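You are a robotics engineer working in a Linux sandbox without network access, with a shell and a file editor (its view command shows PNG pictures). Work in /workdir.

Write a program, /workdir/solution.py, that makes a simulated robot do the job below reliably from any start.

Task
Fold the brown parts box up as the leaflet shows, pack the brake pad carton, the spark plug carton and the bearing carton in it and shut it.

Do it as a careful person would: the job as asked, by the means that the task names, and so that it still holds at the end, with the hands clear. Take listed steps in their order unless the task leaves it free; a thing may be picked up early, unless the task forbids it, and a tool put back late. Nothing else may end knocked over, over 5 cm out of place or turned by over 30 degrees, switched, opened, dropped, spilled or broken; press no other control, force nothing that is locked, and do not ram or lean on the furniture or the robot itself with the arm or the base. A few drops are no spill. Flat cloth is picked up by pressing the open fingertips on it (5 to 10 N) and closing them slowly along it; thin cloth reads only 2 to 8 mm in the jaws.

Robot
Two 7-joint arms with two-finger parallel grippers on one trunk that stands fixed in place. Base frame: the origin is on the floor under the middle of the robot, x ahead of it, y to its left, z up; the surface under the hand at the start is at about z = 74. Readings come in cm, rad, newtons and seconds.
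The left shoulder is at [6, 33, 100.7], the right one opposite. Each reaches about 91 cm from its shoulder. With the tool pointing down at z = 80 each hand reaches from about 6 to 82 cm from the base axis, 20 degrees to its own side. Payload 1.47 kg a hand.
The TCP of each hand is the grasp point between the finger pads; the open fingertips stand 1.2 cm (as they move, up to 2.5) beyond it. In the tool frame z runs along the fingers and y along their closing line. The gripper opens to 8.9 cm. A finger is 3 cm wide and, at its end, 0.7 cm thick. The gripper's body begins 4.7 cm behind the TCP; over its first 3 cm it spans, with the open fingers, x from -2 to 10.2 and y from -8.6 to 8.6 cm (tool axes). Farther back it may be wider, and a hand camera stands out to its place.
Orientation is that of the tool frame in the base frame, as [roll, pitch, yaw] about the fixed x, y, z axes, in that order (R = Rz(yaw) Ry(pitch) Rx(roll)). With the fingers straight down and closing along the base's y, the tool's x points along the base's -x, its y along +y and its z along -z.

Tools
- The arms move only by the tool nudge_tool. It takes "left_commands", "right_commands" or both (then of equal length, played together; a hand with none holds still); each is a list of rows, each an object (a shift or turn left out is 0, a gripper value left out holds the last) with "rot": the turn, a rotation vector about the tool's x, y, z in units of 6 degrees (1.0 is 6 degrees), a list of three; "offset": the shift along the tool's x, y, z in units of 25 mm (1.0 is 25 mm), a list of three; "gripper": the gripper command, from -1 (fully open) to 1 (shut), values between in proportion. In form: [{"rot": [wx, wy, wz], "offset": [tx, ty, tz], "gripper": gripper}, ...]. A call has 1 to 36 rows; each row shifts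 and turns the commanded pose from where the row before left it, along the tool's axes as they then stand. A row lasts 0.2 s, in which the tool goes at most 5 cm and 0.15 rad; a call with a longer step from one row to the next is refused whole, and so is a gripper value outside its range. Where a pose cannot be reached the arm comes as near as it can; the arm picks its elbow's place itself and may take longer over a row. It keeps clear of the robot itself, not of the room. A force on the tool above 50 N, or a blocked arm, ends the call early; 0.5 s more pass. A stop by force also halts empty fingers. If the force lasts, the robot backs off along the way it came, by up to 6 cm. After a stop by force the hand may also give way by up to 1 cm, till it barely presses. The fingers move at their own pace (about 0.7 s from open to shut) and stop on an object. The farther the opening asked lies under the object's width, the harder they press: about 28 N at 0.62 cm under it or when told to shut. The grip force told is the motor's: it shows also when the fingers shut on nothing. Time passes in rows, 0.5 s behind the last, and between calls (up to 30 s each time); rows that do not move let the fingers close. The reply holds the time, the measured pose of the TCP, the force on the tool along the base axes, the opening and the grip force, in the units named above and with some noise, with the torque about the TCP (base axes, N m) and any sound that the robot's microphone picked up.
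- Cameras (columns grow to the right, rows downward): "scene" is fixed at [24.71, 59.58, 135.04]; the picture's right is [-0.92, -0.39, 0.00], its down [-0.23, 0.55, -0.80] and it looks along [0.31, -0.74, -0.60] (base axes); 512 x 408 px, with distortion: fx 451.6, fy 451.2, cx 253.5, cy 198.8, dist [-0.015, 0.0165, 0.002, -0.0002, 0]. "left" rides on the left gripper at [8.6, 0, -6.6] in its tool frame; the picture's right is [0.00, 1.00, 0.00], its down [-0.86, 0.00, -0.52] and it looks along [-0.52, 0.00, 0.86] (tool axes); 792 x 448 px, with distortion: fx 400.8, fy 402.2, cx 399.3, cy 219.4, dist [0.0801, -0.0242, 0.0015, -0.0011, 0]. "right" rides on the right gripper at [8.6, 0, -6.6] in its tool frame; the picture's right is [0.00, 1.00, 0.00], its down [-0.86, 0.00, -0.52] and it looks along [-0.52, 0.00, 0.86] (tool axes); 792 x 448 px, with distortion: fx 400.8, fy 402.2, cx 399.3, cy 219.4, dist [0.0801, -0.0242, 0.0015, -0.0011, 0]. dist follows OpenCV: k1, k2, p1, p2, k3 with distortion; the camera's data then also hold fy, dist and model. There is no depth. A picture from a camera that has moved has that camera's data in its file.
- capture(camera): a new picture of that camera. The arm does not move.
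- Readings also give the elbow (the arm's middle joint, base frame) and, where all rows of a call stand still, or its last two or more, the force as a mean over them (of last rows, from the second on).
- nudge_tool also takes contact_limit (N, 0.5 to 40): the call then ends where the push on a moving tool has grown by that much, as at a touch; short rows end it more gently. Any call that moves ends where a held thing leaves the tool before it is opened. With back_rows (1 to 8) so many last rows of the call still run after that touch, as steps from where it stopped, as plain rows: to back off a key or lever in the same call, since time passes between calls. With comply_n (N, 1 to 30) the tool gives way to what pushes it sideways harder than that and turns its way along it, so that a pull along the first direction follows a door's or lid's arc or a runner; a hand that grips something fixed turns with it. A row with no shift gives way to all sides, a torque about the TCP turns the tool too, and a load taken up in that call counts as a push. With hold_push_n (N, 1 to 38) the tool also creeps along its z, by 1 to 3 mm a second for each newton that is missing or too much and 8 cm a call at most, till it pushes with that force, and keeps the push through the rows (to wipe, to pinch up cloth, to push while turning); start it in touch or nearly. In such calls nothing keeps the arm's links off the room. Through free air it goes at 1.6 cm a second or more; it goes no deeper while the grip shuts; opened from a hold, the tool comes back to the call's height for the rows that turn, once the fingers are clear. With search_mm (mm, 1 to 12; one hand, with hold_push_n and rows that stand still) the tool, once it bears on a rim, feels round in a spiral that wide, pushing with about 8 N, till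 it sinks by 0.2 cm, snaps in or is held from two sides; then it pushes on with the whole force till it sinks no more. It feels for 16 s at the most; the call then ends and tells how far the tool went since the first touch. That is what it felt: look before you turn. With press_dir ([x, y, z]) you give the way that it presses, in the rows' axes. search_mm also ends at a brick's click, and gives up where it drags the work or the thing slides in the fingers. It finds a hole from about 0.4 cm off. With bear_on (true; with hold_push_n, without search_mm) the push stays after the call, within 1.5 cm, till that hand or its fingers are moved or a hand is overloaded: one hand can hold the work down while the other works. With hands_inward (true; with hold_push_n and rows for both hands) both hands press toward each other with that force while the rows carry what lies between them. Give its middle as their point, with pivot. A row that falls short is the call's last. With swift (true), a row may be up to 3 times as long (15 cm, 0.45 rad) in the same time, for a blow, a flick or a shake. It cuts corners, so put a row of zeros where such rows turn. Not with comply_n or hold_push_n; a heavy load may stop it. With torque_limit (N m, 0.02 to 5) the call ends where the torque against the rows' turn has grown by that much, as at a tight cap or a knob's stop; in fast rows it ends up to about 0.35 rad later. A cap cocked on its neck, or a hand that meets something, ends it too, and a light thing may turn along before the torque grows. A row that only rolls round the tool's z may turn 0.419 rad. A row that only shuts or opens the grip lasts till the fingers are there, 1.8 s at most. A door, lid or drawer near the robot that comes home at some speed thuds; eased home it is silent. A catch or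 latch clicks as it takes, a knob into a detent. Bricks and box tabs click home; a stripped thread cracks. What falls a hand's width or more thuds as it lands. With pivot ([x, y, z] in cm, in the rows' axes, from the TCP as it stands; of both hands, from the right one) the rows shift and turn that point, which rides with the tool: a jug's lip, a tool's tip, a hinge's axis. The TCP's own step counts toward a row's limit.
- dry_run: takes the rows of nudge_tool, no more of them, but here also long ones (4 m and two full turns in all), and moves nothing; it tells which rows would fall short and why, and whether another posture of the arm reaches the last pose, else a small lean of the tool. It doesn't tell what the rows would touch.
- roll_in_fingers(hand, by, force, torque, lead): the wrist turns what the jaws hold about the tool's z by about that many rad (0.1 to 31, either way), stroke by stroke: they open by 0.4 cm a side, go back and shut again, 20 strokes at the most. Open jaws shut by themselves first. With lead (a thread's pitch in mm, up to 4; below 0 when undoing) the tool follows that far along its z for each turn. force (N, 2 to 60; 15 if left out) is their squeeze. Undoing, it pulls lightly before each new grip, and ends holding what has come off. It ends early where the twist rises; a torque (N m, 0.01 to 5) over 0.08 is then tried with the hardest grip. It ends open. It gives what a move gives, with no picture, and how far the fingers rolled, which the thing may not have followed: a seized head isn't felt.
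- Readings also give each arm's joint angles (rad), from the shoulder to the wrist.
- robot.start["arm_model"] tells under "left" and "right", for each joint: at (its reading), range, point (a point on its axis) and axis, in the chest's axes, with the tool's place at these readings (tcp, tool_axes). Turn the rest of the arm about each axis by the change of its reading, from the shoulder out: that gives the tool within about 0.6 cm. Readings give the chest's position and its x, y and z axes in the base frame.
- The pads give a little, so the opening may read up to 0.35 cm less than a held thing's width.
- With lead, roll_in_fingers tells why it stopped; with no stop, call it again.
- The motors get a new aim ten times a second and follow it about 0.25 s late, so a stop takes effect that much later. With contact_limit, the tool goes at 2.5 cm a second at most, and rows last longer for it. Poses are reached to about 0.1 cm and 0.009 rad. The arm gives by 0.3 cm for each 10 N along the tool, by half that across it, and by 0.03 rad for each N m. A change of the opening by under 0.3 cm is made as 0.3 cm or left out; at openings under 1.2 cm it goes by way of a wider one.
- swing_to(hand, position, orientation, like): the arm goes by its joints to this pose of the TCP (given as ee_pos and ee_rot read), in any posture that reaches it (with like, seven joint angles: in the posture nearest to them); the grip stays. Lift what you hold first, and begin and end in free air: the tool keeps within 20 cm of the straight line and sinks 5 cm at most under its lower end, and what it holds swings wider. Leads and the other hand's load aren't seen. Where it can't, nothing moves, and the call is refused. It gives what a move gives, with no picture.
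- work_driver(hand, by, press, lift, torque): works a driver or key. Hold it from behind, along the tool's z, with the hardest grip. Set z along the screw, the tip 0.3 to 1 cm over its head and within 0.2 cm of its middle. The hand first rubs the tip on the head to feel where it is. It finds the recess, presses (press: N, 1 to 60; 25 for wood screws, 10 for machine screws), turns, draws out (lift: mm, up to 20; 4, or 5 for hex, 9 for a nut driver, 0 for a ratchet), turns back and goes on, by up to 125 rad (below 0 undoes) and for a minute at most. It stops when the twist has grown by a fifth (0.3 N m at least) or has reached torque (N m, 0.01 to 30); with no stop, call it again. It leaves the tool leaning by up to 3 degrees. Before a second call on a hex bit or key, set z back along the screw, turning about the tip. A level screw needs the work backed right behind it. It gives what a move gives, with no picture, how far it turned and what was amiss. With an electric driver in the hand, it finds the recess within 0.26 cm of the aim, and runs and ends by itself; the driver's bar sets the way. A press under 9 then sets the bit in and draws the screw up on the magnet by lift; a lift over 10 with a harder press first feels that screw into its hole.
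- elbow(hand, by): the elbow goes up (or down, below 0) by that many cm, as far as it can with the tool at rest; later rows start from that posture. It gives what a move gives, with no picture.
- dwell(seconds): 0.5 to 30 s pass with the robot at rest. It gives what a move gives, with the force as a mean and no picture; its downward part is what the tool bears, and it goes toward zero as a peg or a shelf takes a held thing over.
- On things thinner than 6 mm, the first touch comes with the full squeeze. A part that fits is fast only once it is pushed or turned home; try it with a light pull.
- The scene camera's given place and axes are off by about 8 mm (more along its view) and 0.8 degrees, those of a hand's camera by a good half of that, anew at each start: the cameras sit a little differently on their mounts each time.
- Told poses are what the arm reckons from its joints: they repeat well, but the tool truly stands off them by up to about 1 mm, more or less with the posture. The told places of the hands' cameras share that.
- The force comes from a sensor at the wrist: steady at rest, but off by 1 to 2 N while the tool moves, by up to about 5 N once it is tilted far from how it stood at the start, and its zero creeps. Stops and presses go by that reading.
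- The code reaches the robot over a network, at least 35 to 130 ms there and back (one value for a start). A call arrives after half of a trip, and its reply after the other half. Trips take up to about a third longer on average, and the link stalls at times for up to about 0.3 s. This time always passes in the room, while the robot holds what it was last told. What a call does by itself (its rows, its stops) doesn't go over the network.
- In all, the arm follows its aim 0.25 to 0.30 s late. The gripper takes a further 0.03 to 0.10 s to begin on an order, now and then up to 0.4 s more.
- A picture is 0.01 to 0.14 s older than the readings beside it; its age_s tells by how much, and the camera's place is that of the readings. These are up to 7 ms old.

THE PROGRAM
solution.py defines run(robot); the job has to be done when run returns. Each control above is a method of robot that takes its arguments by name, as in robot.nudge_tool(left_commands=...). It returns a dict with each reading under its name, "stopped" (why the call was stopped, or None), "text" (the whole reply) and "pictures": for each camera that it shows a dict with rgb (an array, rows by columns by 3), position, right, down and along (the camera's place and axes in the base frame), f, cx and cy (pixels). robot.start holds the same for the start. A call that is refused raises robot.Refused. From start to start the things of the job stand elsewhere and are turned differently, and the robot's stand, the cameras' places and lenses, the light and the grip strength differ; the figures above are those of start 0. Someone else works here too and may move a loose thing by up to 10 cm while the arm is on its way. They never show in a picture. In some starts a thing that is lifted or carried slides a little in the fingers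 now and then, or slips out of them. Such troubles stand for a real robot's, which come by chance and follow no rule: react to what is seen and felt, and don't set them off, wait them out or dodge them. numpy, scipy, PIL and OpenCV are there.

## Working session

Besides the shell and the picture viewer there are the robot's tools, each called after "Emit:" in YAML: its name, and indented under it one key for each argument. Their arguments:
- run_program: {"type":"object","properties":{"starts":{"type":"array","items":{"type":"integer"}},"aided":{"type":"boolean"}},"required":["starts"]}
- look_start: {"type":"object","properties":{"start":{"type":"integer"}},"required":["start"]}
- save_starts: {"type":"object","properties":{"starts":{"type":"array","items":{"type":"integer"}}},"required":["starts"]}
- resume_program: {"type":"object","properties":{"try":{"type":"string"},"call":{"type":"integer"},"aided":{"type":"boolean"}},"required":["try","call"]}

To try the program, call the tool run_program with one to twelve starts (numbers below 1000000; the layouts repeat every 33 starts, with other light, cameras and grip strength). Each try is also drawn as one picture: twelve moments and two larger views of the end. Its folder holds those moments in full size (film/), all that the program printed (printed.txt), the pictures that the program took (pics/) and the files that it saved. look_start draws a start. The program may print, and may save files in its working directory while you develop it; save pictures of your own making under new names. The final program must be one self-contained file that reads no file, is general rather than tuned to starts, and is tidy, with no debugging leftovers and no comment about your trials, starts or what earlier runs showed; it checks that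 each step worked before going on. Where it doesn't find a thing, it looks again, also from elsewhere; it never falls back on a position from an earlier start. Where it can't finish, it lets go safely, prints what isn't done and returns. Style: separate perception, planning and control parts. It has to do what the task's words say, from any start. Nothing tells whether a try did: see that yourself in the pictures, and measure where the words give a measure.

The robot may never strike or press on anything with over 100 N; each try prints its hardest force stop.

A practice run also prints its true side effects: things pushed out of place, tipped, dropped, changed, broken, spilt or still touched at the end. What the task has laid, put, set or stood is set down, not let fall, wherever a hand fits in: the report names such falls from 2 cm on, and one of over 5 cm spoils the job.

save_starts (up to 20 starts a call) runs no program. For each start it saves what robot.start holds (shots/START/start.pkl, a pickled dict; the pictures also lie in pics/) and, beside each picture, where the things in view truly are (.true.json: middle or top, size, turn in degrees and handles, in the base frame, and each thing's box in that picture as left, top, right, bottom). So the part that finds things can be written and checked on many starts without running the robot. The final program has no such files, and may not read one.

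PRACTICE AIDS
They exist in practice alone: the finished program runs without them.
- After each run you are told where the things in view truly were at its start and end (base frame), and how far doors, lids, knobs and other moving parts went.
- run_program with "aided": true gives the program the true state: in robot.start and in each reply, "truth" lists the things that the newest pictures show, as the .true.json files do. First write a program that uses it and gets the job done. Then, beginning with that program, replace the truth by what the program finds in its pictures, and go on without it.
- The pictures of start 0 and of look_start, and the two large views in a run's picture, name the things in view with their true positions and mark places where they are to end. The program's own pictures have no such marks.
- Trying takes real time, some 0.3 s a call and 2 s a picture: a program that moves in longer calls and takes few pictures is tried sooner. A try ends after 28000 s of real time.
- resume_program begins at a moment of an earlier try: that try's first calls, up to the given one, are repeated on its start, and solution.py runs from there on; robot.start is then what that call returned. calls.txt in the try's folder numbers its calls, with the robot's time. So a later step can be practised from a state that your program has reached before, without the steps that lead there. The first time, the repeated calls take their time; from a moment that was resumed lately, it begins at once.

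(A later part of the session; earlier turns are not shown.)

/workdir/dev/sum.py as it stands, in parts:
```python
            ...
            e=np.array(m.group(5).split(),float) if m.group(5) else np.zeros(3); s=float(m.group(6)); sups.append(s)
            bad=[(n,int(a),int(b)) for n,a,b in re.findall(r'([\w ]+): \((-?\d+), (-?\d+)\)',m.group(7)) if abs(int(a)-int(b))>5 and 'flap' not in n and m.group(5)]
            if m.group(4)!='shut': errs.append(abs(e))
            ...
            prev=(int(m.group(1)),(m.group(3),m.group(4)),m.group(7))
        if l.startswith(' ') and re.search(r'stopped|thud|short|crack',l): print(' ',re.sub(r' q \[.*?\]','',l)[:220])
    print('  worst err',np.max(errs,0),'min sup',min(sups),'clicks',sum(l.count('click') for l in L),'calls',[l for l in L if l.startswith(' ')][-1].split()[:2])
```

Emit:
run_program:
  starts: [33,34,35,36,37,40,41,43]
  aided: true

```text
start 33: the program ran to its end; ended at 651 s after 267 calls; force stops 0; side effects: none; picture: runs/040_start33/film.png
truly, at the start (base frame, cm): brown parts box middle [50.7, -11.0, 74.1], turned -101.0 degrees; brake pad carton middle [45.9, -38.5, 75.3], turned -63.0 degrees; brown parts box inside top [50.9, -11.1, 74.3], turned -101.0 degrees; spark plug carton middle [41.7, 13.1, 75.2], turned 149.0 degrees; bearing carton middle [53.9, 19.7, 75.0], turned -87.0 degrees; brown parts box right side middle [48.6, -22.2, 74.1], turned to 0.0 degrees (shut 90.0, open 0.0); brown parts box right front ear middle [39.2, -20.4, 74.1], turned to -0.0 degrees (shut 90.0, open 0.0); brown parts box right back ear middle [57.7, -23.8, 74.1], turned to 0.0 degrees (shut 90.0, open 0.0); brown parts box right lid wing middle [66.9, -24.6, 74.1],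 turned to 0.0 degrees (shut 90.0, open 0.0); brown parts box front wall middle [41.5, -9.3, 74.1], turned to -0.0 degrees (shut 90.0, open 0.0); brown parts box back wall middle [59.9, -12.8, 74.1], turned to -0.0 degrees (shut 90.0, open 0.0); brown parts box left front ear middle [43.4, 1.8, 74.1], turned to -0.0 degrees (shut 90.0, open 0.0); brown parts box wall top middle [39.1, -8.9, 74.1], turned to -0.0 degrees (shut 90.0, open 0.0); brown parts box inner wall middle [36.7, -8.4, 74.1], turned to 0.0 degrees (shut 90.0, open 0.0); brown parts box left side middle [52.8, 0.1, 74.1], turned to 0.0 degrees (shut 90.0, open 0.0); brown parts box lid middle [68.5, -14.4, 74.1], turned to 0.0 degrees (shut 90.0, open 0.0)
truly, at the end (base frame, cm): brown parts box middle [40.5, 0.3, 74.1], turned -89.0 degrees; brown parts box right lid wing middle [41.1, -8.5, 76.8], turned to 88.5 degrees (shut 90.0, open 0.0); brown parts box left lid wing middle [40.9, 9.0, 76.8], turned to 89.2 degrees (shut 90.0, open 0.0); brown parts box right side middle [40.7, -8.9, 76.3], turned to 89.8 degrees (shut 90.0, open 0.0); brown parts box left side middle [40.4, 9.5, 76.3], turned to 89.5 degrees (shut 90.0, open 0.0); brown parts box lid middle [41.3, 0.3, 78.4], turned to 92.9 degrees (shut 90.0, open 0.0); brown parts box back wall middle [47.8, 0.4, 76.3], turned to 87.1 degrees (shut 90.0, open 0.0); brown parts box wall top middle [33.7, 0.2, 78.5], turned to 81.7 degrees (shut 90.0, open 0.0); brown parts box lid flap middle [34.5, 0.2, 76.7], turned to 86.6 degrees (shut 90.0, open 0.0); brown parts box inner wall middle [34.1, 0.2, 76.4], turned to 97.3 degrees (shut 90.0, open 0.0); brown parts box front wall middle [33.4, 0.2, 76.3], turned to 89.4 degrees (shut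 90.0, open 0.0)
truly, parts that move: brown parts box right side turns from 90 (shut) to 0 (open) degrees: 0 at the start, 0 to 154.8 on the way, 89.8 at the end; brown parts box right front ear turns from 90 (shut) to 0 (open) degrees: -0 at the start, -55.9 to 148.4 on the way, 89.5 at the end; brown parts box right back ear turns from 90 (shut) to 0 (open) degrees: 0 at the start, -55.8 to 172.1 on the way, 89.9 at the end; brown parts box right lid wing turns from 90 (shut) to 0 (open) degrees: 0 at the start, 0 to 165.1 on the way, 88.5 at the end; brown parts box front wall turns from 90 (shut) to 0 (open) degrees: -0 at the start, -0 to 90.7 on the way, 89.4 at the end; brown parts box back wall turns from 90 (shut) to 0 (open) degrees: -0 at the start, -0.4 to 90.7 on the way, 87.1 at the end; brown parts box left front ear turns from 90 (shut) to 0 (open) degrees: -0 at the start, -55.9 to 148.1 on the way, 89.5 at the end; brown parts box wall top turns from 90 (shut) to 0 (open) degrees: -0 at the start, -0 to 98.4 on the way, 81.7 at the end

start 34: the program ran to its end; ended at 738 s after 304 calls; force stops 0; side effects: none; picture: runs/040_start34/film.png
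truly, at the start (base frame, cm): brown parts box middle [48.6, 14.8, 74.1], turned -102.0 degrees; brake pad carton middle [49.0, -22.0, 75.3], turned -78.0 degrees; brown parts box inside top [48.8, 14.8, 74.3], turned -102.0 degrees; spark plug carton middle [43.0, 37.4, 75.2], turned 152.0 degrees; bearing carton middle [53.6, 34.8, 75.0], turned -93.0 degrees; brown parts box right side middle [46.2, 3.8, 74.1], turned to 0.0 degrees (shut 90.0, open 0.0); brown parts box right back ear middle [55.2, 1.8, 74.1], turned to 0.0 degrees (shut 90.0, open 0.0); brown parts box right front ear middle [36.9, 5.8, 74.1], turned to -0.0 degrees (shut 90.0, open 0.0); brown parts box left front ear middle [41.8, 27.9, 74.1], turned to -0.0 degrees (shut 90.0, open 0.0); brown parts box right lid wing middle [64.4, 0.8, 74.1], turned to 0.0 degrees (shut 90.0, open 0.0); brown parts box back wall middle [57.7, 12.8, 74.1], turned to -0.0 degrees (shut 90.0, open 0.0); brown parts box left side middle [51.1, 25.9, 74.1], turned to 0.0 degrees (shut 90.0, open 0.0); brown parts box front wall middle [39.5, 16.8, 74.1], turned to -0.0 degrees (shut 90.0, open 0.0); brown parts box wall top middle [37.1, 17.3, 74.1], turned to -0.0 degrees (shut 90.0, open 0.0); brown parts box inner wall middle [34.7, 17.9, 74.1], turned to 0.0 degrees (shut 90.0, open 0.0); brown parts box lid middle [66.3, 10.9, 74.1], turned to 0.0 degrees (shut 90.0, open 0.0)
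truly, at the end (base frame, cm): brown parts box middle [40.5, -0.1, 74.1], turned -90.0 degrees; brown parts box left lid wing middle [40.9, 8.6, 76.9], turned to 89.0 degrees (shut 90.0, open 0.0); brown parts box right lid wing middle [40.9, -8.8, 76.9], turned to 89.5 degrees (shut 90.0, open 0.0); brown parts box left side middle [40.5, 9.1, 76.3], turned to 89.7 degrees (shut 90.0, open 0.0); brown parts box right side middle [40.4, -9.2, 76.3], turned to 90.1 degrees (shut 90.0, open 0.0); brown parts box lid middle [41.2, -0.1, 78.5], turned to 92.6 degrees (shut 90.0, open 0.0); brown parts box back wall middle [47.7, -0.1, 76.3], turned to 87.1 degrees (shut 90.0, open 0.0); brown parts box wall top middle [33.6, -0.1, 78.5], turned to 81.3 degrees (shut 90.0, open 0.0); brown parts box lid flap middle [34.5, -0.1, 76.8], turned to 86.8 degrees (shut 90.0, open 0.0); brown parts box inner wall middle [34.0, -0.1, 76.4], turned to 97.6 degrees (shut 90.0, open 0.0); brown parts box front wall middle [33.3, -0.1, 76.3], turned to 89.4 degrees (shut 90.0, open 0.0)
truly, parts that move: brown parts box right side turns from 90 (shut) to 0 (open) degrees: 0 at the start, 0 to 154.1 on the way, 90.1 at the end; brown parts box right back ear turns from 90 (shut) to 0 (open) degrees: 0 at the start, -53.4 to 172.1 on the way, 90.1 at the end; brown parts box right front ear turns from 90 (shut) to 0 (open) degrees: -0 at the start, -53.4 to 148.3 on the way, 89.5 at the end; brown parts box left front ear turns from 90 (shut) to 0 (open) degrees: -0 at the start, -69.2 to 150.2 on the way, 89.5 at the end; brown parts box right lid wing turns from 90 (shut) to 0 (open) degrees: 0 at the start, 0 to 166.6 on the way, 89.5 at the end; brown parts box back wall turns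 from 90 (shut) to 0 (open) degrees: -0 at the start, -0.2 to 90.7 on the way, 87.1 at the end; brown parts box left side turns from 90 (shut) to 0 (open) degrees: 0 at the start, 0 to 158.6 on the way, 89.7 at the end; brown parts box front wall turns from 90 (shut) to 0 (open) degrees: -0 at the start, -0 to 90.6 on the way, 89.4 at the end
Setback: the left hand fell short of its goal.

start 35: the program ran to its end; ended at 714 s after 294 calls; force stops 1, the hardest at 50 N; side effects: none; picture: runs/040_start35/film.png
truly, at the start (base frame, cm): brown parts box middle [56.1, -3.1, 74.1], turned -85.0 degrees; brake pad carton middle [44.1, -34.7, 75.3], turned 125.0 degrees; brown parts box inside top [56.3, -3.1, 74.3], turned -85.0 degrees; spark plug carton middle [42.8, 19.0, 75.2], turned 38.0 degrees; bearing carton middle [51.6, 16.6, 75.0], turned -98.0 degrees; brown parts box left front ear middle [45.6, 7.3, 74.1], turned to -0.0 degrees (shut 90.0, open 0.0); brown parts box right front ear middle [47.7, -15.2, 74.1], turned to -0.0 degrees (shut 90.0, open 0.0); brown parts box left side middle [55.1, 8.2, 74.1], turned to 0.0 degrees (shut 90.0, open 0.0); brown parts box inner wall middle [41.9, -4.4, 74.1], turned to 0.0 degrees (shut 90.0, open 0.0); brown parts box wall top middle [44.4, -4.1, 74.1], turned to -0.0 degrees (shut 90.0, open 0.0); brown parts box front wall middle [46.9, -3.9, 74.1], turned to -0.0 degrees (shut 90.0, open 0.0); brown parts box right side middle [57.2, -14.4, 74.1], turned to 0.0 degrees (shut 90.0, open 0.0); brown parts box left back ear middle [64.3, 9.0, 74.1], turned to 0.0 degrees (shut 90.0, open 0.0); brown parts box right back ear middle [66.4, -13.5, 74.1], turned to 0.0 degrees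 (shut 90.0, open 0.0); brown parts box back wall middle [65.4, -2.2, 74.1], turned to -0.0 degrees (shut 90.0, open 0.0)
truly, at the end (base frame, cm): brown parts box middle [40.9, -0.9, 74.1], turned -90.0 degrees; brown parts box left lid wing middle [41.3, 7.9, 76.8], turned to 89.7 degrees (shut 90.0, open 0.0); brown parts box right lid wing middle [41.4, -9.6, 76.8], turned to 89.6 degrees (shut 90.0, open 0.0); brown parts box left side middle [40.9, 8.3, 76.3], turned to 89.9 degrees (shut 90.0, open 0.0); brown parts box right side middle [40.9, -10.0, 76.3], turned to 89.9 degrees (shut 90.0, open 0.0); brown parts box lid middle [41.6, -0.9, 78.4], turned to 93.0 degrees (shut 90.0, open 0.0); brown parts box back wall middle [48.2, -0.8, 76.3], turned to 87.2 degrees (shut 90.0, open 0.0); brown parts box wall top middle [34.0, -0.9, 78.5], turned to 82.0 degrees (shut 90.0, open 0.0); brown parts box lid flap middle [34.9, -0.9, 76.7], turned to 86.5 degrees (shut 90.0, open 0.0); brown parts box inner wall middle [34.4, -0.9, 76.4], turned to 97.0 degrees (shut 90.0, open 0.0); brown parts box front wall middle [33.7, -0.9, 76.3], turned to 89.4 degrees (shut 90.0, open 0.0)
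truly, parts that move: brown parts box left front ear turns from 90 (shut) to 0 (open) degrees: -0 at the start, -44.9 to 149.3 on the way, 89.5 at the end; brown parts box right front ear turns from 90 (shut) to 0 (open) degrees: -0 at the start, -56 to 150.6 on the way, 89.5 at the end; brown parts box left side turns from 90 (shut) to 0 (open) degrees: 0 at the start, 0 to 151.6 on the way, 89.9 at the end; brown parts box inner wall turns from 90 (shut) to 0 (open) degrees: 0 at the start, 0 to 109.9 on the way, 97 at the end; brown parts box wall top turns from 90 (shut) to 0 (open) degrees: -0 at the start, -0 to 97.4 on the way, 82 at the end; brown parts box front wall turns from 90 (shut) to 0 (open) degrees: -0 at the start, -0 to 90.6 on the way, 89.4 at the end; brown parts box right side turns from 90 (shut) to 0 (open) degrees: 0 at the start, 0 to 154.9 on the way, 89.9 at the end; brown parts box left back ear turns from 90 (shut) to 0 (open) degrees: 0 at the start, -44.8 to 172.1 on the way, 90.6 at the end
Setback: the right hand was stopped.
Setback: the fingers met something above the brake pad carton.

start 36: the program ran to its end; ended at 641 s after 254 calls; force stops 0; side effects: none; picture: runs/040_start36/film.png
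truly, at the start (base frame, cm): brown parts box middle [50.5, -0.3, 74.1], turned -74.0 degrees; brake pad carton middle [49.7, -28.4, 75.3], turned -88.0 degrees; brown parts box inside top [50.7, -0.3, 74.3], turned -74.0 degrees; spark plug carton middle [44.0, 28.4, 75.2], turned 92.0 degrees; bearing carton middle [51.2, 26.5, 75.0], turned -80.0 degrees; brown parts box right front ear middle [44.4, -13.8, 74.1], turned to -0.0 degrees (shut 90.0, open 0.0); brown parts box right side middle [53.6, -11.2, 74.1], turned to 0.0 degrees (shut 90.0, open 0.0); brown parts box wall top middle [39.1, -3.5, 74.1], turned to -0.0 degrees (shut 90.0, open 0.0); brown parts box front wall middle [41.5, -2.9, 74.1], turned to -0.0 degrees (shut 90.0, open 0.0); brown parts box inner wall middle [36.8, -4.2, 74.1], turned to 0.0 degrees (shut 90.0, open 0.0); brown parts box left side middle [47.4, 10.6, 74.1], turned to 0.0 degrees (shut 90.0, open 0.0); brown parts box left front ear middle [38.3, 8.0, 74.1], turned to -0.0 degrees (shut 90.0, open 0.0); brown parts box left back ear middle [56.4, 13.1, 74.1], turned to 0.0 degrees (shut 90.0, open 0.0); brown parts box right back ear middle [62.5, -8.7, 74.1], turned to 0.0 degrees (shut 90.0, open 0.0); brown parts box back wall middle [59.5, 2.2, 74.1], turned to -0.0 degrees (shut 90.0, open 0.0); brown parts box left lid wing middle [65.4, 14.6, 74.1], turned to 0.0 degrees (shut 90.0, open 0.0)
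truly, at the end (base frame, cm): brown parts box middle [40.2, 0.5, 74.1], turned -92.0 degrees; brown parts box right lid wing middle [40.3, -8.2, 76.8], turned to 88.8 degrees (shut 90.0, open 0.0); brown parts box left lid wing middle [41.0, 9.2, 76.8], turned to 88.4 degrees (shut 90.0, open 0.0); brown parts box right side middle [39.8, -8.6, 76.3], turned to 89.8 degrees (shut 90.0, open 0.0); brown parts box left side middle [40.5, 9.6, 76.3], turned to 90.0 degrees (shut 90.0, open 0.0); brown parts box lid middle [40.9, 0.5, 78.4], turned to 93.0 degrees (shut 90.0, open 0.0); brown parts box back wall middle [47.4, 0.2, 76.3], turned to 87.1 degrees (shut 90.0, open 0.0); brown parts box wall top middle [33.3, 0.8, 78.5], turned to 81.1 degrees (shut 90.0, open 0.0); brown parts box lid flap middle [34.2, 0.7, 76.7], turned to 86.5 degrees (shut 90.0, open 0.0); brown parts box inner wall middle [33.7, 0.8, 76.4], turned to 97.8 degrees (shut 90.0, open 0.0); brown parts box front wall middle [33.0, 0.8, 76.3], turned to 89.4 degrees (shut 90.0, open 0.0)
truly, parts that move: brown parts box right front ear turns from 90 (shut) to 0 (open) degrees: -0 at the start, -60.1 to 148.2 on the way, 89.5 at the end; brown parts box right side turns from 90 (shut) to 0 (open) degrees: 0 at the start, 0 to 156 on the way, 89.8 at the end; brown parts box wall top turns from 90 (shut) to 0 (open) degrees: -0 at the start, -0 to 98.4 on the way, 81.1 at the end; brown parts box front wall turns from 90 (shut) to 0 (open) degrees: -0 at the start, -0 to 90.6 on the way, 89.4 at the end; brown parts box inner wall turns from 90 (shut) to 0 (open) degrees: 0 at the start, 0 to 108.6 on the way, 97.8 at the end; brown parts box left side turns from 90 (shut) to 0 (open)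 degrees: 0 at the start, 0 to 154 on the way, 90 at the end; brown parts box left front ear turns from 90 (shut) to 0 (open) degrees: -0 at the start, -53.2 to 149.9 on the way, 89.5 at the end; brown parts box left back ear turns from 90 (shut) to 0 (open) degrees: 0 at the start, -53.2 to 172.1 on the way, 90.2 at the end

start 37: the program ran to its end; ended at 663 s after 274 calls; force stops 0; side effects: none; picture: runs/040_start37/film.png
truly, at the start (base frame, cm): brown parts box middle [52.6, -9.4, 74.1], turned -127.0 degrees; brake pad carton middle [46.3, -44.5, 75.3], turned -168.0 degrees; brown parts box inside top [52.7, -9.5, 74.3], turned -127.0 degrees; spark plug carton middle [41.6, 10.9, 75.2], turned 34.0 degrees; bearing carton middle [52.5, 13.0, 75.0], turned -85.0 degrees; brown parts box left front ear middle [51.9, 5.3, 74.1], turned to -0.0 degrees (shut 90.0, open 0.0); brown parts box inner wall middle [41.3, -0.8, 74.1], turned to 0.0 degrees (shut 90.0, open 0.0); brown parts box wall top middle [43.2, -2.3, 74.1], turned to -0.0 degrees (shut 90.0, open 0.0); brown parts box front wall middle [45.2, -3.8, 74.1], turned to -0.0 degrees (shut 90.0, open 0.0); brown parts box left side middle [59.5, -0.5, 74.1], turned to 0.0 degrees (shut 90.0, open 0.0); brown parts box right front ear middle [38.2, -12.6, 74.1], turned to -0.0 degrees (shut 90.0, open 0.0); brown parts box left back ear middle [66.8, -6.1, 74.1], turned to 0.0 degrees (shut 90.0, open 0.0); brown parts box right side middle [45.7, -18.4, 74.1], turned to 0.0 degrees (shut 90.0, open 0.0); brown parts box back wall middle [60.0, -15.1, 74.1], turned to -0.0 degrees (shut 90.0, open 0.0); brown parts box right back ear middle [53.1, -24.0, 74.1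], turned to 0.0 degrees (shut 90.0, open 0.0); brown parts box right lid wing middle [60.9, -28.8, 74.1], turned to 0.0 degrees (shut 90.0, open 0.0)
truly, at the end (base frame, cm): brown parts box middle [40.3, 0.1, 74.1], turned -89.0 degrees; brown parts box left lid wing middle [40.6, 8.8, 76.8], turned to 89.4 degrees (shut 90.0, open 0.0); brown parts box right lid wing middle [40.9, -8.7, 76.8], turned to 88.4 degrees (shut 90.0, open 0.0); brown parts box left side middle [40.1, 9.2, 76.3], turned to 90.0 degrees (shut 90.0, open 0.0); brown parts box right side middle [40.4, -9.1, 76.3], turned to 89.9 degrees (shut 90.0, open 0.0); brown parts box lid middle [41.0, 0.1, 78.4], turned to 93.3 degrees (shut 90.0, open 0.0); brown parts box back wall middle [47.5, 0.2, 76.3], turned to 87.2 degrees (shut 90.0, open 0.0); brown parts box wall top middle [33.4, 0.0, 78.5], turned to 81.7 degrees (shut 90.0, open 0.0); brown parts box lid flap middle [34.3, 0.0, 76.6], turned to 86.2 degrees (shut 90.0, open 0.0); brown parts box inner wall middle [33.8, 0.0, 76.4], turned to 97.2 degrees (shut 90.0, open 0.0); brown parts box front wall middle [33.1, -0.1, 76.3], turned to 89.4 degrees (shut 90.0, open 0.0)
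truly, parts that move: brown parts box left front ear turns from 90 (shut) to 0 (open) degrees: -0 at the start, -63.2 to 149.4 on the way, 89.5 at the end; brown parts box inner wall turns from 90 (shut) to 0 (open) degrees: 0 at the start, 0 to 109.2 on the way, 97.2 at the end; brown parts box wall top turns from 90 (shut) to 0 (open) degrees: -0 at the start, -0 to 98 on the way, 81.7 at the end; brown parts box front wall turns from 90 (shut) to 0 (open) degrees: -0 at the start, -0 to 90.7 on the way, 89.4 at the end; brown parts box left side turns from 90 (shut) to 0 (open) degrees: 0 at the start, 0 to 157 on the way, 90 at the end; brown parts box right front ear turns from 90 (shut) to 0 (open) degrees: -0 at the start, -55.9 to 149.1 on the way, 89.5 at the end; brown parts box left back ear turns from 90 (shut) to 0 (open) degrees: 0 at the start, -63.1 to 172.1 on the way, 90.2 at the end; brown parts box right side turns from 90 (shut) to 0 (open) degrees: 0 at the start, 0 to 154.8 on the way, 89.9 at the end

start 40: the program ran to its end; ended at 665 s after 264 calls; force stops 0; side effects: none; picture: runs/040_start40/film.png
truly, at the start (base frame, cm): brown parts box middle [58.1, 1.1, 74.1], turned -80.0 degrees; brake pad carton middle [55.2, -20.5, 75.3], turned 176.0 degrees; brown parts box inside top [58.3, 1.1, 74.3], turned -80.0 degrees; spark plug carton middle [50.2, 23.4, 75.2], turned 12.0 degrees; bearing carton middle [59.1, 28.6, 75.0], turned -79.0 degrees; brown parts box left front ear middle [46.8, 10.6, 74.1], turned to -0.0 degrees (shut 90.0, open 0.0); brown parts box left side middle [56.2, 12.3, 74.1], turned to 0.0 degrees (shut 90.0, open 0.0); brown parts box wall top middle [46.5, -0.9, 74.1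], turned to -0.0 degrees (shut 90.0, open 0.0); brown parts box inner wall middle [44.1, -1.3, 74.1], turned to 0.0 degrees (shut 90.0, open 0.0); brown parts box right front ear middle [50.7, -11.7, 74.1], turned to -0.0 degrees (shut 90.0, open 0.0); brown parts box front wall middle [49.0, -0.5, 74.1], turned to -0.0 degrees (shut 90.0, open 0.0); brown parts box left back ear middle [65.3, 13.8, 74.1], turned to 0.0 degrees (shut 90.0, open 0.0); brown parts box right side middle [60.1, -10.0, 74.1], turned to 0.0 degrees (shut 90.0, open 0.0); brown parts box back wall middle [67.3, 2.7, 74.1], turned to -0.0 degrees (shut 90.0, open 0.0); brown parts box left lid wing middle [74.5, 14.5, 74.1], turned to 0.0 degrees (shut 90.0, open 0.0); brown parts box right back ear middle [69.2, -8.4, 74.1], turned to 0.0 degrees (shut 90.0, open 0.0)
truly, at the end (base frame, cm): brown parts box middle [43.2, 0.0, 74.1], turned -91.0 degrees; brown parts box left lid wing middle [43.8, 8.7, 76.9], turned to 87.8 degrees (shut 90.0, open 0.0); brown parts box right lid wing middle [43.5, -8.8, 76.9], turned to 88.7 degrees (shut 90.0, open 0.0); brown parts box left side middle [43.4, 9.1, 76.3], turned to 89.7 degrees (shut 90.0, open 0.0); brown parts box right side middle [43.1, -9.2, 76.3], turned to 89.6 degrees (shut 90.0, open 0.0); brown parts box right back ear middle [50.0, -6.8, 76.3], turned to 89.8 degrees (shut 90.0, open 0.0); brown parts box lid middle [44.0, 0.0, 78.5], turned to 92.3 degrees (shut 90.0, open 0.0); brown parts box back wall middle [50.5, -0.1, 76.3], turned to 87.0 degrees (shut 90.0, open 0.0); brown parts box wall top middle [36.4, 0.1, 78.5], turned to 81.3 degrees (shut 90.0, open 0.0); brown parts box lid flap middle [37.2, 0.1, 76.9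], turned to 87.1 degrees (shut 90.0, open 0.0); brown parts box inner wall middle [36.8, 0.1, 76.4], turned to 97.6 degrees (shut 90.0, open 0.0); brown parts box front wall middle [36.1, 0.1, 76.3], turned to 89.4 degrees (shut 90.0, open 0.0)
truly, parts that move: brown parts box left front ear turns from 90 (shut) to 0 (open) degrees: -0 at the start, -45.4 to 147.5 on the way, 89.5 at the end; brown parts box left side turns from 90 (shut) to 0 (open) degrees: 0 at the start, 0 to 151.8 on the way, 89.7 at the end; brown parts box wall top turns from 90 (shut) to 0 (open) degrees: -0 at the start, -0 to 98.4 on the way, 81.3 at the end; brown parts box inner wall turns from 90 (shut) to 0 (open) degrees: 0 at the start, 0 to 109.1 on the way, 97.6 at the end; brown parts box right front ear turns from 90 (shut) to 0 (open) degrees: -0 at the start, -52 to 149.2 on the way, 89.5 at the end; brown parts box front wall turns from 90 (shut) to 0 (open) degrees: -0 at the start, -0 to 90.6 on the way, 89.4 at the end; brown parts box left back ear turns from 90 (shut) to 0 (open) degrees: 0 at the start, -45.4 to 172.1 on the way, 89.7 at the end; brown parts box right side turns from 90 (shut) to 0 (open) degrees: 0 at the start, 0 to 153.7 on the way, 89.6 at the end

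start 41: the program ran to its end; ended at 830 s after 295 calls; force stops 0; side effects: none; picture: runs/040_start41/film.png
truly, at the start (base frame, cm): brown parts box middle [56.1, 3.0, 74.1], turned -81.0 degrees; brake pad carton middle [55.1, -26.0, 75.3], turned 98.0 degrees; brown parts box inside top [56.2, 3.0, 74.3], turned -81.0 degrees; spark plug carton middle [47.2, 21.8, 75.2], turned -174.0 degrees; bearing carton middle [57.2, 25.4, 75.0], turned -85.0 degrees; brown parts box right front ear middle [48.3, -9.6, 74.1], turned to -0.0 degrees (shut 90.0, open 0.0); brown parts box left front ear middle [45.0, 12.8, 74.1], turned to -0.0 degrees (shut 90.0, open 0.0); brown parts box right side middle [57.7, -8.2, 74.1], turned to 0.0 degrees (shut 90.0, open 0.0); brown parts box inner wall middle [42.0, 0.9, 74.1], turned to 0.0 degrees (shut 90.0, open 0.0); brown parts box wall top middle [44.4, 1.2, 74.1], turned to -0.0 degrees (shut 90.0, open 0.0); brown parts box left side middle [54.4, 14.2, 74.1], turned to 0.0 degrees (shut 90.0, open 0.0); brown parts box front wall middle [46.8, 1.6, 74.1], turned to -0.0 degrees (shut 90.0, open 0.0); brown parts box left back ear middle [63.5, 15.5, 74.1], turned to 0.0 degrees (shut 90.0, open 0.0); brown parts box right back ear middle [66.9, -6.8, 74.1], turned to 0.0 degrees (shut 90.0, open 0.0); brown parts box back wall middle [65.3, 4.4, 74.1], turned to -0.0 degrees (shut 90.0, open 0.0)
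truly, at the end (base frame, cm): brown parts box middle [43.8, 0.2, 74.1], turned -90.0 degrees; brown parts box right lid wing middle [44.0, -8.6, 77.6], turned to 87.8 degrees (shut 90.0, open 0.0); brown parts box left lid wing middle [44.0, 8.9, 77.6], turned to 88.2 degrees (shut 90.0, open 0.0); brown parts box right side middle [43.8, -9.1, 76.3], turned to 87.3 degrees (shut 90.0, open 0.0); brown parts box left side middle [43.8, 9.4, 76.3], turned to 87.3 degrees (shut 90.0, open 0.0); brown parts box left back ear middle [50.2, 7.0, 76.4], turned to 99.5 degrees (shut 90.0, open 0.0); brown parts box right back ear middle [50.2, -6.7, 76.4], turned to 99.6 degrees (shut 90.0, open 0.0); brown parts box lid middle [44.5, 0.2, 79.1], turned to 85.6 degrees (shut 90.0, open 0.0); brown parts box right front ear middle [36.3, -6.5, 76.4], turned to 74.6 degrees (shut 90.0, open 0.0); brown parts box left front ear middle [36.3, 6.8, 76.4], turned to 74.6 degrees (shut 90.0, open 0.0); brown parts box back wall middle [51.0, 0.2, 76.3], turned to 88.5 degrees (shut 90.0, open 0.0); brown parts box lid flap middle [37.3, 0.2, 78.2], turned to 76.1 degrees (shut 90.0, open 0.0); brown parts box inner wall middle [33.6, 0.2, 77.9], turned to 55.4 degrees (shut 90.0, open 0.0); brown parts box front wall middle [34.6, 0.2, 74.9], turned to 19.2 degrees (shut 90.0, open 0.0); brown parts box wall top middle [32.5, 0.2, 75.9], turned to 49.9 degrees (shut 90.0, open 0.0)
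truly, parts that move: brown parts box right front ear turns from 90 (shut) to 0 (open) degrees: -0 at the start, -52.3 to 147.6 on the way, 74.6 at the end; brown parts box left front ear turns from 90 (shut) to 0 (open) degrees: -0 at the start, -56 to 149.1 on the way, 74.6 at the end; brown parts box right side turns from 90 (shut) to 0 (open) degrees: 0 at the start, 0 to 153.7 on the way, 87.3 at the end; brown parts box inner wall turns from 90 (shut) to 0 (open) degrees: 0 at the start, 0 to 108.2 on the way, 55.4 at the end; brown parts box wall top turns from 90 (shut) to 0 (open) degrees: -0 at the start, -0 to 98.2 on the way, 49.9 at the end; brown parts box left side turns from 90 (shut) to 0 (open) degrees: 0 at the start, 0 to 154.9 on the way, 87.3 at the end; brown parts box front wall turns from 90 (shut) to 0 (open) degrees: -0 at the start, -0 to 90.6 on the way, 19.2 at the end; brown parts box left back ear turns from 90 (shut) to 0 (open) degrees: 0 at the start, -55.9 to 172.1 on the way, 99.5 at the end

start 43: the program ran to its end; ended at 390 s after 156 calls; force stops 0; side effects: none; picture: runs/040_start43/film.png
truly, at the start (base frame, cm): brown parts box middle [55.4, -9.1, 74.1], turned -97.0 degrees; brake pad carton middle [57.2, -33.4, 75.3], turned -47.0 degrees; brown parts box inside top [55.5, -9.1, 74.3], turned -97.0 degrees; spark plug carton middle [54.4, 12.8, 75.2], turned 114.0 degrees; bearing carton middle [61.8, 19.2, 75.0], turned -80.0 degrees; brown parts box right side middle [54.1, -20.4, 74.1], turned to 0.0 degrees (shut 90.0, open 0.0); brown parts box right back ear middle [63.3, -21.4, 74.1], turned to 0.0 degrees (shut 90.0, open 0.0); brown parts box right front ear middle [44.6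, -19.3, 74.1], turned to -0.0 degrees (shut 90.0, open 0.0); brown parts box left front ear middle [47.2, 3.2, 74.1], turned to -0.0 degrees (shut 90.0, open 0.0); brown parts box right lid wing middle [72.5, -21.5, 74.1], turned to 0.0 degrees (shut 90.0, open 0.0); brown parts box left side middle [56.6, 2.1, 74.1], turned to 0.0 degrees (shut 90.0, open 0.0); brown parts box back wall middle [64.6, -10.2, 74.1], turned to -0.0 degrees (shut 90.0, open 0.0); brown parts box front wall middle [46.1, -8.1, 74.1], turned to -0.0 degrees (shut 90.0, open 0.0); brown parts box wall top middle [43.6, -7.8, 74.1], turned to -0.0 degrees (shut 90.0, open 0.0); brown parts box inner wall middle [41.2, -7.5, 74.1], turned to -0.0 degrees (shut 90.0, open 0.0); brown parts box lid middle [73.4, -11.2, 74.1], turned to 0.0 degrees (shut 90.0, open 0.0)
truly, at the end (base frame, cm): brown parts box middle [47.9, 0.3, 74.1], turned -89.0 degrees; brake pad carton middle [57.2, -33.4, 75.3], turned -47.0 degrees; brown parts box inside top [48.1, 0.3, 74.3], turned -89.0 degrees; spark plug carton middle [52.7, 24.8, 75.2], turned 113.0 degrees; bearing carton middle [61.6, 22.9, 75.0], turned -80.0 degrees; brown parts box lid flap middle [72.0, 0.6, 83.4], turned to 0.1 degrees (shut 90.0, open 0.0); brown parts box lid middle [64.7, 0.5, 79.4], turned to -0.3 degrees (shut 90.0, open 0.0); brown parts box right lid wing middle [65.1, -9.8, 79.6], turned to 0.4 degrees (shut 90.0, open 0.0); brown parts box right back ear middle [54.7, -6.6, 76.5], turned to 92.0 degrees (shut 90.0, open 0.0); brown parts box back wall middle [57.0, 0.4, 75.2], turned to 28.9 degrees (shut 90.0, open 0.0); brown parts box left lid wing middle [64.8, 10.8, 79.5], turned to 0.3 degrees (shut 90.0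, open 0.0); brown parts box left back ear middle [54.6, 7.3, 76.5], turned to 91.7 degrees (shut 90.0, open 0.0); brown parts box right side middle [48.0, -9.1, 76.3], turned to 83.7 degrees (shut 90.0, open 0.0); brown parts box left side middle [47.8, 9.7, 76.3], turned to 83.7 degrees (shut 90.0, open 0.0); brown parts box inner wall middle [40.4, 0.2, 78.8], turned to 57.9 degrees (shut 90.0, open 0.0); brown parts box front wall middle [39.5, 0.2, 75.9], turned to 53.0 degrees (shut 90.0, open 0.0)
truly, parts that move: brown parts box right side turns from 90 (shut) to 0 (open) degrees: 0 at the start, 0 to 151.5 on the way, 83.7 at the end; brown parts box right back ear turns from 90 (shut) to 0 (open) degrees: 0 at the start, -44.2 to 172.1 on the way, 92 at the end; brown parts box right front ear turns from 90 (shut) to 0 (open) degrees: -0 at the start, -44.3 to 149.7 on the way, 82.6 at the end; brown parts box left front ear turns from 90 (shut) to 0 (open) degrees: -0 at the start, -46.5 to 148.2 on the way, 82.7 at the end; brown parts box right lid wing turns from 90 (shut) to 0 (open) degrees: 0 at the start, 0 to 0.4 on the way, 0.4 at the end; brown parts box left side turns from 90 (shut) to 0 (open) degrees: 0 at the start, 0 to 152.1 on the way, 83.7 at the end; brown parts box back wall turns from 90 (shut) to 0 (open) degrees: -0 at the start, -0.3 to 78 on the way, 28.9 at the end; brown parts box front wall turns from 90 (shut) to 0 (open) degrees: -0 at the start, -0 to 90.7 on the way, 53 at the end
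SETBACK raise the back wall the box does not look as expected
```

```bash
cd /workdir; sed -i "s/if l.startswith(' ') and re.search(r'stopped|thud|short|crack',l)/if l.startswith(' ') and re.search(r'stopped|thud|short|crack',l) and not ('set_down' in l and 'changed by' in l)/; s/and 'flap' not in n and m.group(5)/and 'flap' not in n and m.group(5) and not (m.group(4)=='lock_front' and ('ear' in n or 'side' in n))/" dev/sum.py; python3 dev/sum.py 040 | cut -c1-260
```

```text
##### 040_start33
  worst err [0.16 0.15 0.46] min sup 0.56 clicks 2 calls ['266', '650.8']
##### 040_start34
  LOOK 85 #16 right raise_front [40.46 -0. -0.59] err [-0.06 0.01 -0.2 ] sup 0.60 {front wall: (34, 40)}
  LOOK 118 #20 right lock_front [40.64 0.05 0.08] err [1.08 0.01 -0.08] sup 0.70 {front wall: (51, 91), wall top: (64, 58), inner wall: (48, 51)}
  LOOK 120 #21 right lock_front [40.62 0.04 0.08] err [-0.07 -0. -0.12] sup 0.73 {front wall: (52, 52), wall top: (61, 58), inner wall: (50, 51)}
  LOOK 122 #22 right lock_front [40.63 0.05 0.08] err [-0.06 0. -0.14] sup 0.73 {front wall: (51, 52), wall top: (62, 58), inner wall: (50, 51)}
  PRINT Setback: the left hand fell short of its goal.
  LOOK 136 #26 right lock_front [40.65 0.04 -0.15] err [-0.08 0.02 -0.2 ] sup 0.71 {front wall: (51, 51), wall top: (63, 58), inner wall: (49, 51)}
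  LOOK 138 #27 right lock_front [40.66 0.04 -0.12] err [-0.06 0.03 -0.13] sup 0.72 {front wall: (50, 51), wall top: (63, 58), inner wall: (49, 51)}
  LOOK 161 #30 right lock_front [40.66 -0.13 -0.32] err [-1.17 0.02 -0.11] sup 0.55 {front wall: (91, 51), wall top: (81, 81), inner wall: (97, 98), Lfront ear: (77, 90), Rfront ear: (77, 90)}
  LOOK 164 #31 left raise_back [40.78 -0.12 -0.3 ] err [-0.41 0.02 -0.17] sup 0.78 {}
  LOOK 172 #32 left raise_back [40.77 -0.14 -0.31] err [-0.43 -0.02 -0.2 ] sup 0.61 {floor: (36, 35)}
  LOOK 185 #33 left fold_wings [40.79 -0.15 -0.33] err [-0.4 -0.01 -0.11] sup 0.61 {Lwing: (88, 89)}
  LOOK 190 #34 right fold_wings [40.71 -0.14 -0.38] err [-0.47 -0. -0.16] sup 0.60 {}
  LOOK 204 #35 right fold_wings [40.7 -0.08 -0.39] err [-0.51 0.04 -0.28] sup 0.58 {Rwing: (89, 90)}
  worst err [1.17 0.08 0.47] min sup 0.55 clicks 2 calls ['303', '738.0']
##### 040_start35
   76 195.5 r fold_ear<fold<insist_on_fold [2.57 -8.68 4.95] F [-0. -0.3 0.5] op 2.47 0.1 ['stopped in row 4 (left hand): the force on the tool passed its limit at 50 N (the readings']
  PRINT Setback: the right hand was stopped.
  LOOK 85 #17 right fold_ears [40.52 -0.11 0.81] err [-0.03 -0.07 0.07] sup 0.74 {Rfront ear: (-29, -29), Rback ear: (95, 94)}
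  LOOK 87 #18 right fold_ears [40.53 -0.1 0.84] err [-0.02 -0.07 0.1 ] sup 0.74 {Rfront ear: (-29, -29), Rback ear: (95, 94)}
  LOOK 115 #23 left raise_front [40.57 -0.13 0.72] err [-0. -0.1 0.21] sup 0.56 {front wall: (34, 41)}
   128 334.4 r take_over_inner_wall<lock<lock_front [-5.51 -2.95 5.63] F [0.2 -0.4 3.1] op 3.61 0.6 ['stopped in row 8 (left hand): the held thing left the tool; the commanded pose is now the ']
  LOOK 132 #26 left lock_front [41.06 -0.8 -0.87] err [-0.08 -0.07 0.12] sup 0.56 {front wall: (89, 89), wall top: (98, 96), inner wall: (13, 26), Lfront ear: (77, 90)}
   212 559.9 r pick_up<take<bring [3.36 -33.82 4.2 ] F [-0.8 -0.4 2.6] op 7.6 0.0 ['stopped in row 6 (right hand): the force on the tool changed by as much as was asked; the ']
  PRINT Setback: the fingers met something above the brake pad carton.
  worst err [0.09 0.14 0.3 ] min sup 0.51 clicks 2 calls ['293', '714.0']
##### 040_start36
   247 627.9 r tuck<close<shut [-5.41 -1.35 7.93] F [-0.4 -0.5 1.8] op 3.43 0.1 ['stopped in row 14 (right hand): the held thing left the tool; the commanded pose is now th']
  worst err [0.15 0.15 0.47] min sup 0.54 clicks 2 calls ['253', '641.3']
##### 040_start37
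  LOOK 99 #19 right raise_front [40.33 -0.2 0.48] err [0.07 -0.05 0.18] sup 0.58 {front wall: (33, 41)}
   113 300.8 r shift<lock<lock_front [-5.1 -8.42 5.9 ] F [0.4 0.3 -0.2] op 5.95 0.0 ['stopped in row 3 (right hand): the held thing left the tool; the commanded pose is now the']
   119 315.4 l squeeze_inner_wall<lock<lock_front [-5.53 1.66 4.71] F [1. -1.3 -0.9] op 3.4 4.1 ['stopped in row 6 (left hand): the held thing left the tool; the commanded pose is now the ']
   120 317.2 l squeeze_inner_wall<lock<lock_front [-5.61 1.1 3.85] F [0.6 0.9 1.2] op 3.33 2.0 ['stopped in row 5 (left hand): the held thing left the tool; the commanded pose is now the ']
  LOOK 146 #25 left raise_back [40.73 -0.53 1.24] err [0.19 -0.26 0.09] sup 0.59 {floor: (35, 35)}
  worst err [0.2  0.26 0.53] min sup 0.54 clicks 2 calls ['273', '662.9']
##### 040_start40
  worst err [0.18 0.19 0.24] min sup 0.53 clicks 2 calls ['263', '665.2']
##### 040_start41
  LOOK 106 #17 left lock_front [44.43 0.02 -0.77] err [0.08 0.09 -0.09] sup 0.58 {front wall: (88, 91), wall top: (81, 70), inner wall: (96, 106), Lfront ear: (77, 90), Rfront ear: (75, 90)}
  LOOK 117 #19 right raise_back [44.41 -0.04 -0.77] err [0.49 0.01 0. ] sup 0.44 {floor: (35, 35), inner wall: (98, 60)}
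  LOOK 131 #20 right fold_wings [44.43 0.04 -0.63] err [0.55 0.08 -0.27] sup 0.42 {inner wall: (98, 59), Rwing: (89, 89)}
  LOOK 136 #21 left fold_wings [44.48 0.11 -0.61] err [0.6 0.15 -0.26] sup 0.45 {inner wall: (98, 59)}
  LOOK 151 #22 left fold_wings [44.45 0.13 -0.63] err [0.56 0.16 -0.12] sup 0.44 {inner wall: (98, 59), Lwing: (89, 89)}
  LOOK 157 #23 right fold_flap [44.45 -0.27 -0.63] err [0.12 -0.23 0.16] sup 0.50 {front wall: (90, 52), wall top: (81, 55), inner wall: (98, 59), back wall: (35, 33)}
  LOOK 167 #24 right fold_flap [44.42 -0. -0.93] err [0.13 -0.01 -0.31] sup 0.55 {front wall: (90, 46), wall top: (81, 61), inner wall: (98, 61), back wall: (38, 36), lid: (-3, 0), flap: (67, 0)}
  LOOK 177 #28 left pack [44.47 0.19 -0.75] err [0.16 0.16 -0.05] sup 0.58 {front wall: (90, 46), wall top: (81, 56), inner wall: (98, 60)}
  LOOK 185 #30 left pack [44.48 0.21 -0.75] err [0.17 0.17 0.03] sup 0.53 {front wall: (90, 46), wall top: (81, 56), inner wall: (98, 60)}
  LOOK 201 #37 right pack [44.39 0.04 -1.15] err [0.07 0. -0.36] sup 0.59 {front wall: (90, 46), wall top: (81, 56), inner wall: (98, 60)}
  LOOK 211 #40 right pack [44.37 -0. -1.07] err [0.06 -0.02 -0.47] sup 0.60 {front wall: (90, 46), wall top: (81, 56), inner wall: (98, 60)}
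  LOOK 220 #44 right pack [44.38 0. -1.09] err [0.07 -0.01 -0.48] sup 0.58 {front wall: (90, 46), wall top: (81, 56), inner wall: (98, 60)}
  LOOK 228 #46 right pack [44.38 -0.01 -1.03] err [0.06 -0.02 -0.44] sup 0.59 {front wall: (90, 46), wall top: (81, 56), inner wall: (98, 60)}
  LOOK 244 #52 left shut [43.86 0.45 -2.45] err [2.33 0.33 -1.19] sup 0.60 {front wall: (90, 46), wall top: (81, 55), inner wall: (98, 60), lid: (63, 64)}
  LOOK 255 #53 left shut [44.18 0.28 -2.23] err [0.43 0.12 -0.06] sup 0.73 {back wall: (94, 88), lid: (78, 84), flap: (66, 79)}
  LOOK 257 #54 left shut [43.9 0.26 -2.09] err [0.34 0.08 0.1 ] sup 0.70 {inner wall: (98, 56), back wall: (91, 88), lid: (82, 84), flap: (65, 79)}
  LOOK 259 #55 left shut [43.79 0.32 -2.41] err [0.24 0.15 -0.22] sup 0.73 {inner wall: (98, 56), back wall: (89, 88), lid: (83, 84), flap: (66, 79)}
  LOOK 264 #57 left shut [43.86 0.29 -2.13] err [0.13 0.13 0.07] sup 0.62 {front wall: (90, 26), wall top: (81, 51), inner wall: (98, 56), lid: (82, 84), flap: (66, 79)}
  LOOK 275 #58 left shut [44.2 0.3 -1.25] err [0.4 0.14 0.02] sup 0.73 {back wall: (93, 88), lid: (79, 84), flap: (62, 76), Lfront ear: (90, 74), Rfront ear: (90, 74)}
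  LOOK 277 #59 left shut [44.18 0.28 -1.28] err [0.42 0.12 -0.03] sup 0.72 {inner wall: (98, 55), back wall: (93, 88), lid: (79, 84), flap: (62, 76), Rfront ear: (90, 74)}
  LOOK 279 #60 left shut [44.16 0.32 -1.32] err [0.41 0.16 -0.06] sup 0.76 {inner wall: (98, 55), back wall: (93, 88), lid: (79, 84), flap: (61, 76), Rfront ear: (90, 74)}
  LOOK 281 #61 right shut [44.05 0.09 -1.24] err [0.25 -0.06 0.03] sup 0.64 {flap: (61, 76), Lfront ear: (90, 74), Rfront ear: (90, 74)}
  LOOK 284 #62 left shut [43.92 0.27 -1.12] err [0.12 0.11 0.12] sup 0.68 {front wall: (90, 20), wall top: (81, 50), inner wall: (98, 55), lid: (83, 84), flap: (61, 76), Lfront ear: (90, 74), Rfront ear
  LOOK 295 #63 left shut [43.79 0.28 -0.46] err [-0.04 0.1 -0.49] sup 0.65 {back wall: (88, 88), lid: (86, 86), flap: (60, 76), Lfront ear: (90, 75), Rfront ear: (90, 75)}
  worst err [0.6  0.23 0.48] min sup 0.42 clicks 0 calls ['294', '829.4']
##### 040_start43
  LOOK 83 #18 left fold_ears [47.63 0.15 0.03] err [-0.26 0.3 0.23] sup 0.69 {Lfront ear: (79, 77), Lback ear: (93, 93)}
  LOOK 105 #22 left lock_front [47.59 0.33 -0.02] err [-0.23 0.35 0.02] sup 0.60 {}
   121 322.1 l squeeze_inner_wall<lock<lock_front [-5.62 1.15 4.03] F [-0.5 -0.2 1.2] op 3.28 2.9 ['stopped in row 7 (left hand): the held thing left the tool; the commanded pose is now the ']
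  LOOK 136 #25 right lock_front [47.92 0.23 1.02] err [-0.12 0.01 0.1 ] sup 0.55 {front wall: (89, 89), wall top: (80, 71), inner wall: (95, 105)}
  LOOK 139 #26 left raise_back [47.88 0.52 1.26] err [-0.16 0.3 0.38] sup 0.65 {}
  LOOK 147 left raise_back LOST {x: 48, yaw: 1, floor: 30, front wall: 89, wall top: 71, inner wall: 58, Lside: 84, Lfront ear: 83, Lback ear: 92, Rside: 84, Rfront ear: 90, Rback ear: 92}
  LOOK 147 left raise_back LOST {x: 48, yaw: 1, floor: 30, front wall: 89, wall top: 71, inner wall: 58, Lside: 84, Lfront ear: 83, Lback ear: 92, Rside: 84, Rfront ear: 90, Rback ear: 92}
  LOOK 149 left raise_back LOST {x: 48, floor: 30, front wall: 89, wall top: 71, inner wall: 58, Lside: 84, Lfront ear: 83, Lback ear: 92, Rside: 84, Rfront ear: 83, Rback ear: 92}
  LOOK 149 left raise_back LOST {x: 48, floor: 30, front wall: 89, wall top: 71, inner wall: 58, Lside: 84, Lfront ear: 83, Lback ear: 92, Rside: 84, Rfront ear: 83, Rback ear: 92}
  LOOK 151 left raise_back LOST {x: 48, yaw: 1, floor: 30, front wall: 89, wall top: 71, inner wall: 58, Lside: 84, Lfront ear: 83, Lback ear: 92, Rside: 84, Rfront ear: 83, Rback ear: 92}
  LOOK 151 left raise_back LOST {x: 48, yaw: 1, floor: 30, front wall: 89, wall top: 71, inner wall: 58, Lside: 84, Lfront ear: 83, Lback ear: 92, Rside: 84, Rfront ear: 83, Rback ear: 92}
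  PRINT SETBACK raise the back wall the box does not look as expected
  worst err [0.26 0.35 0.53] min sup 0.55 clicks 0 calls ['156', '389.7']
```

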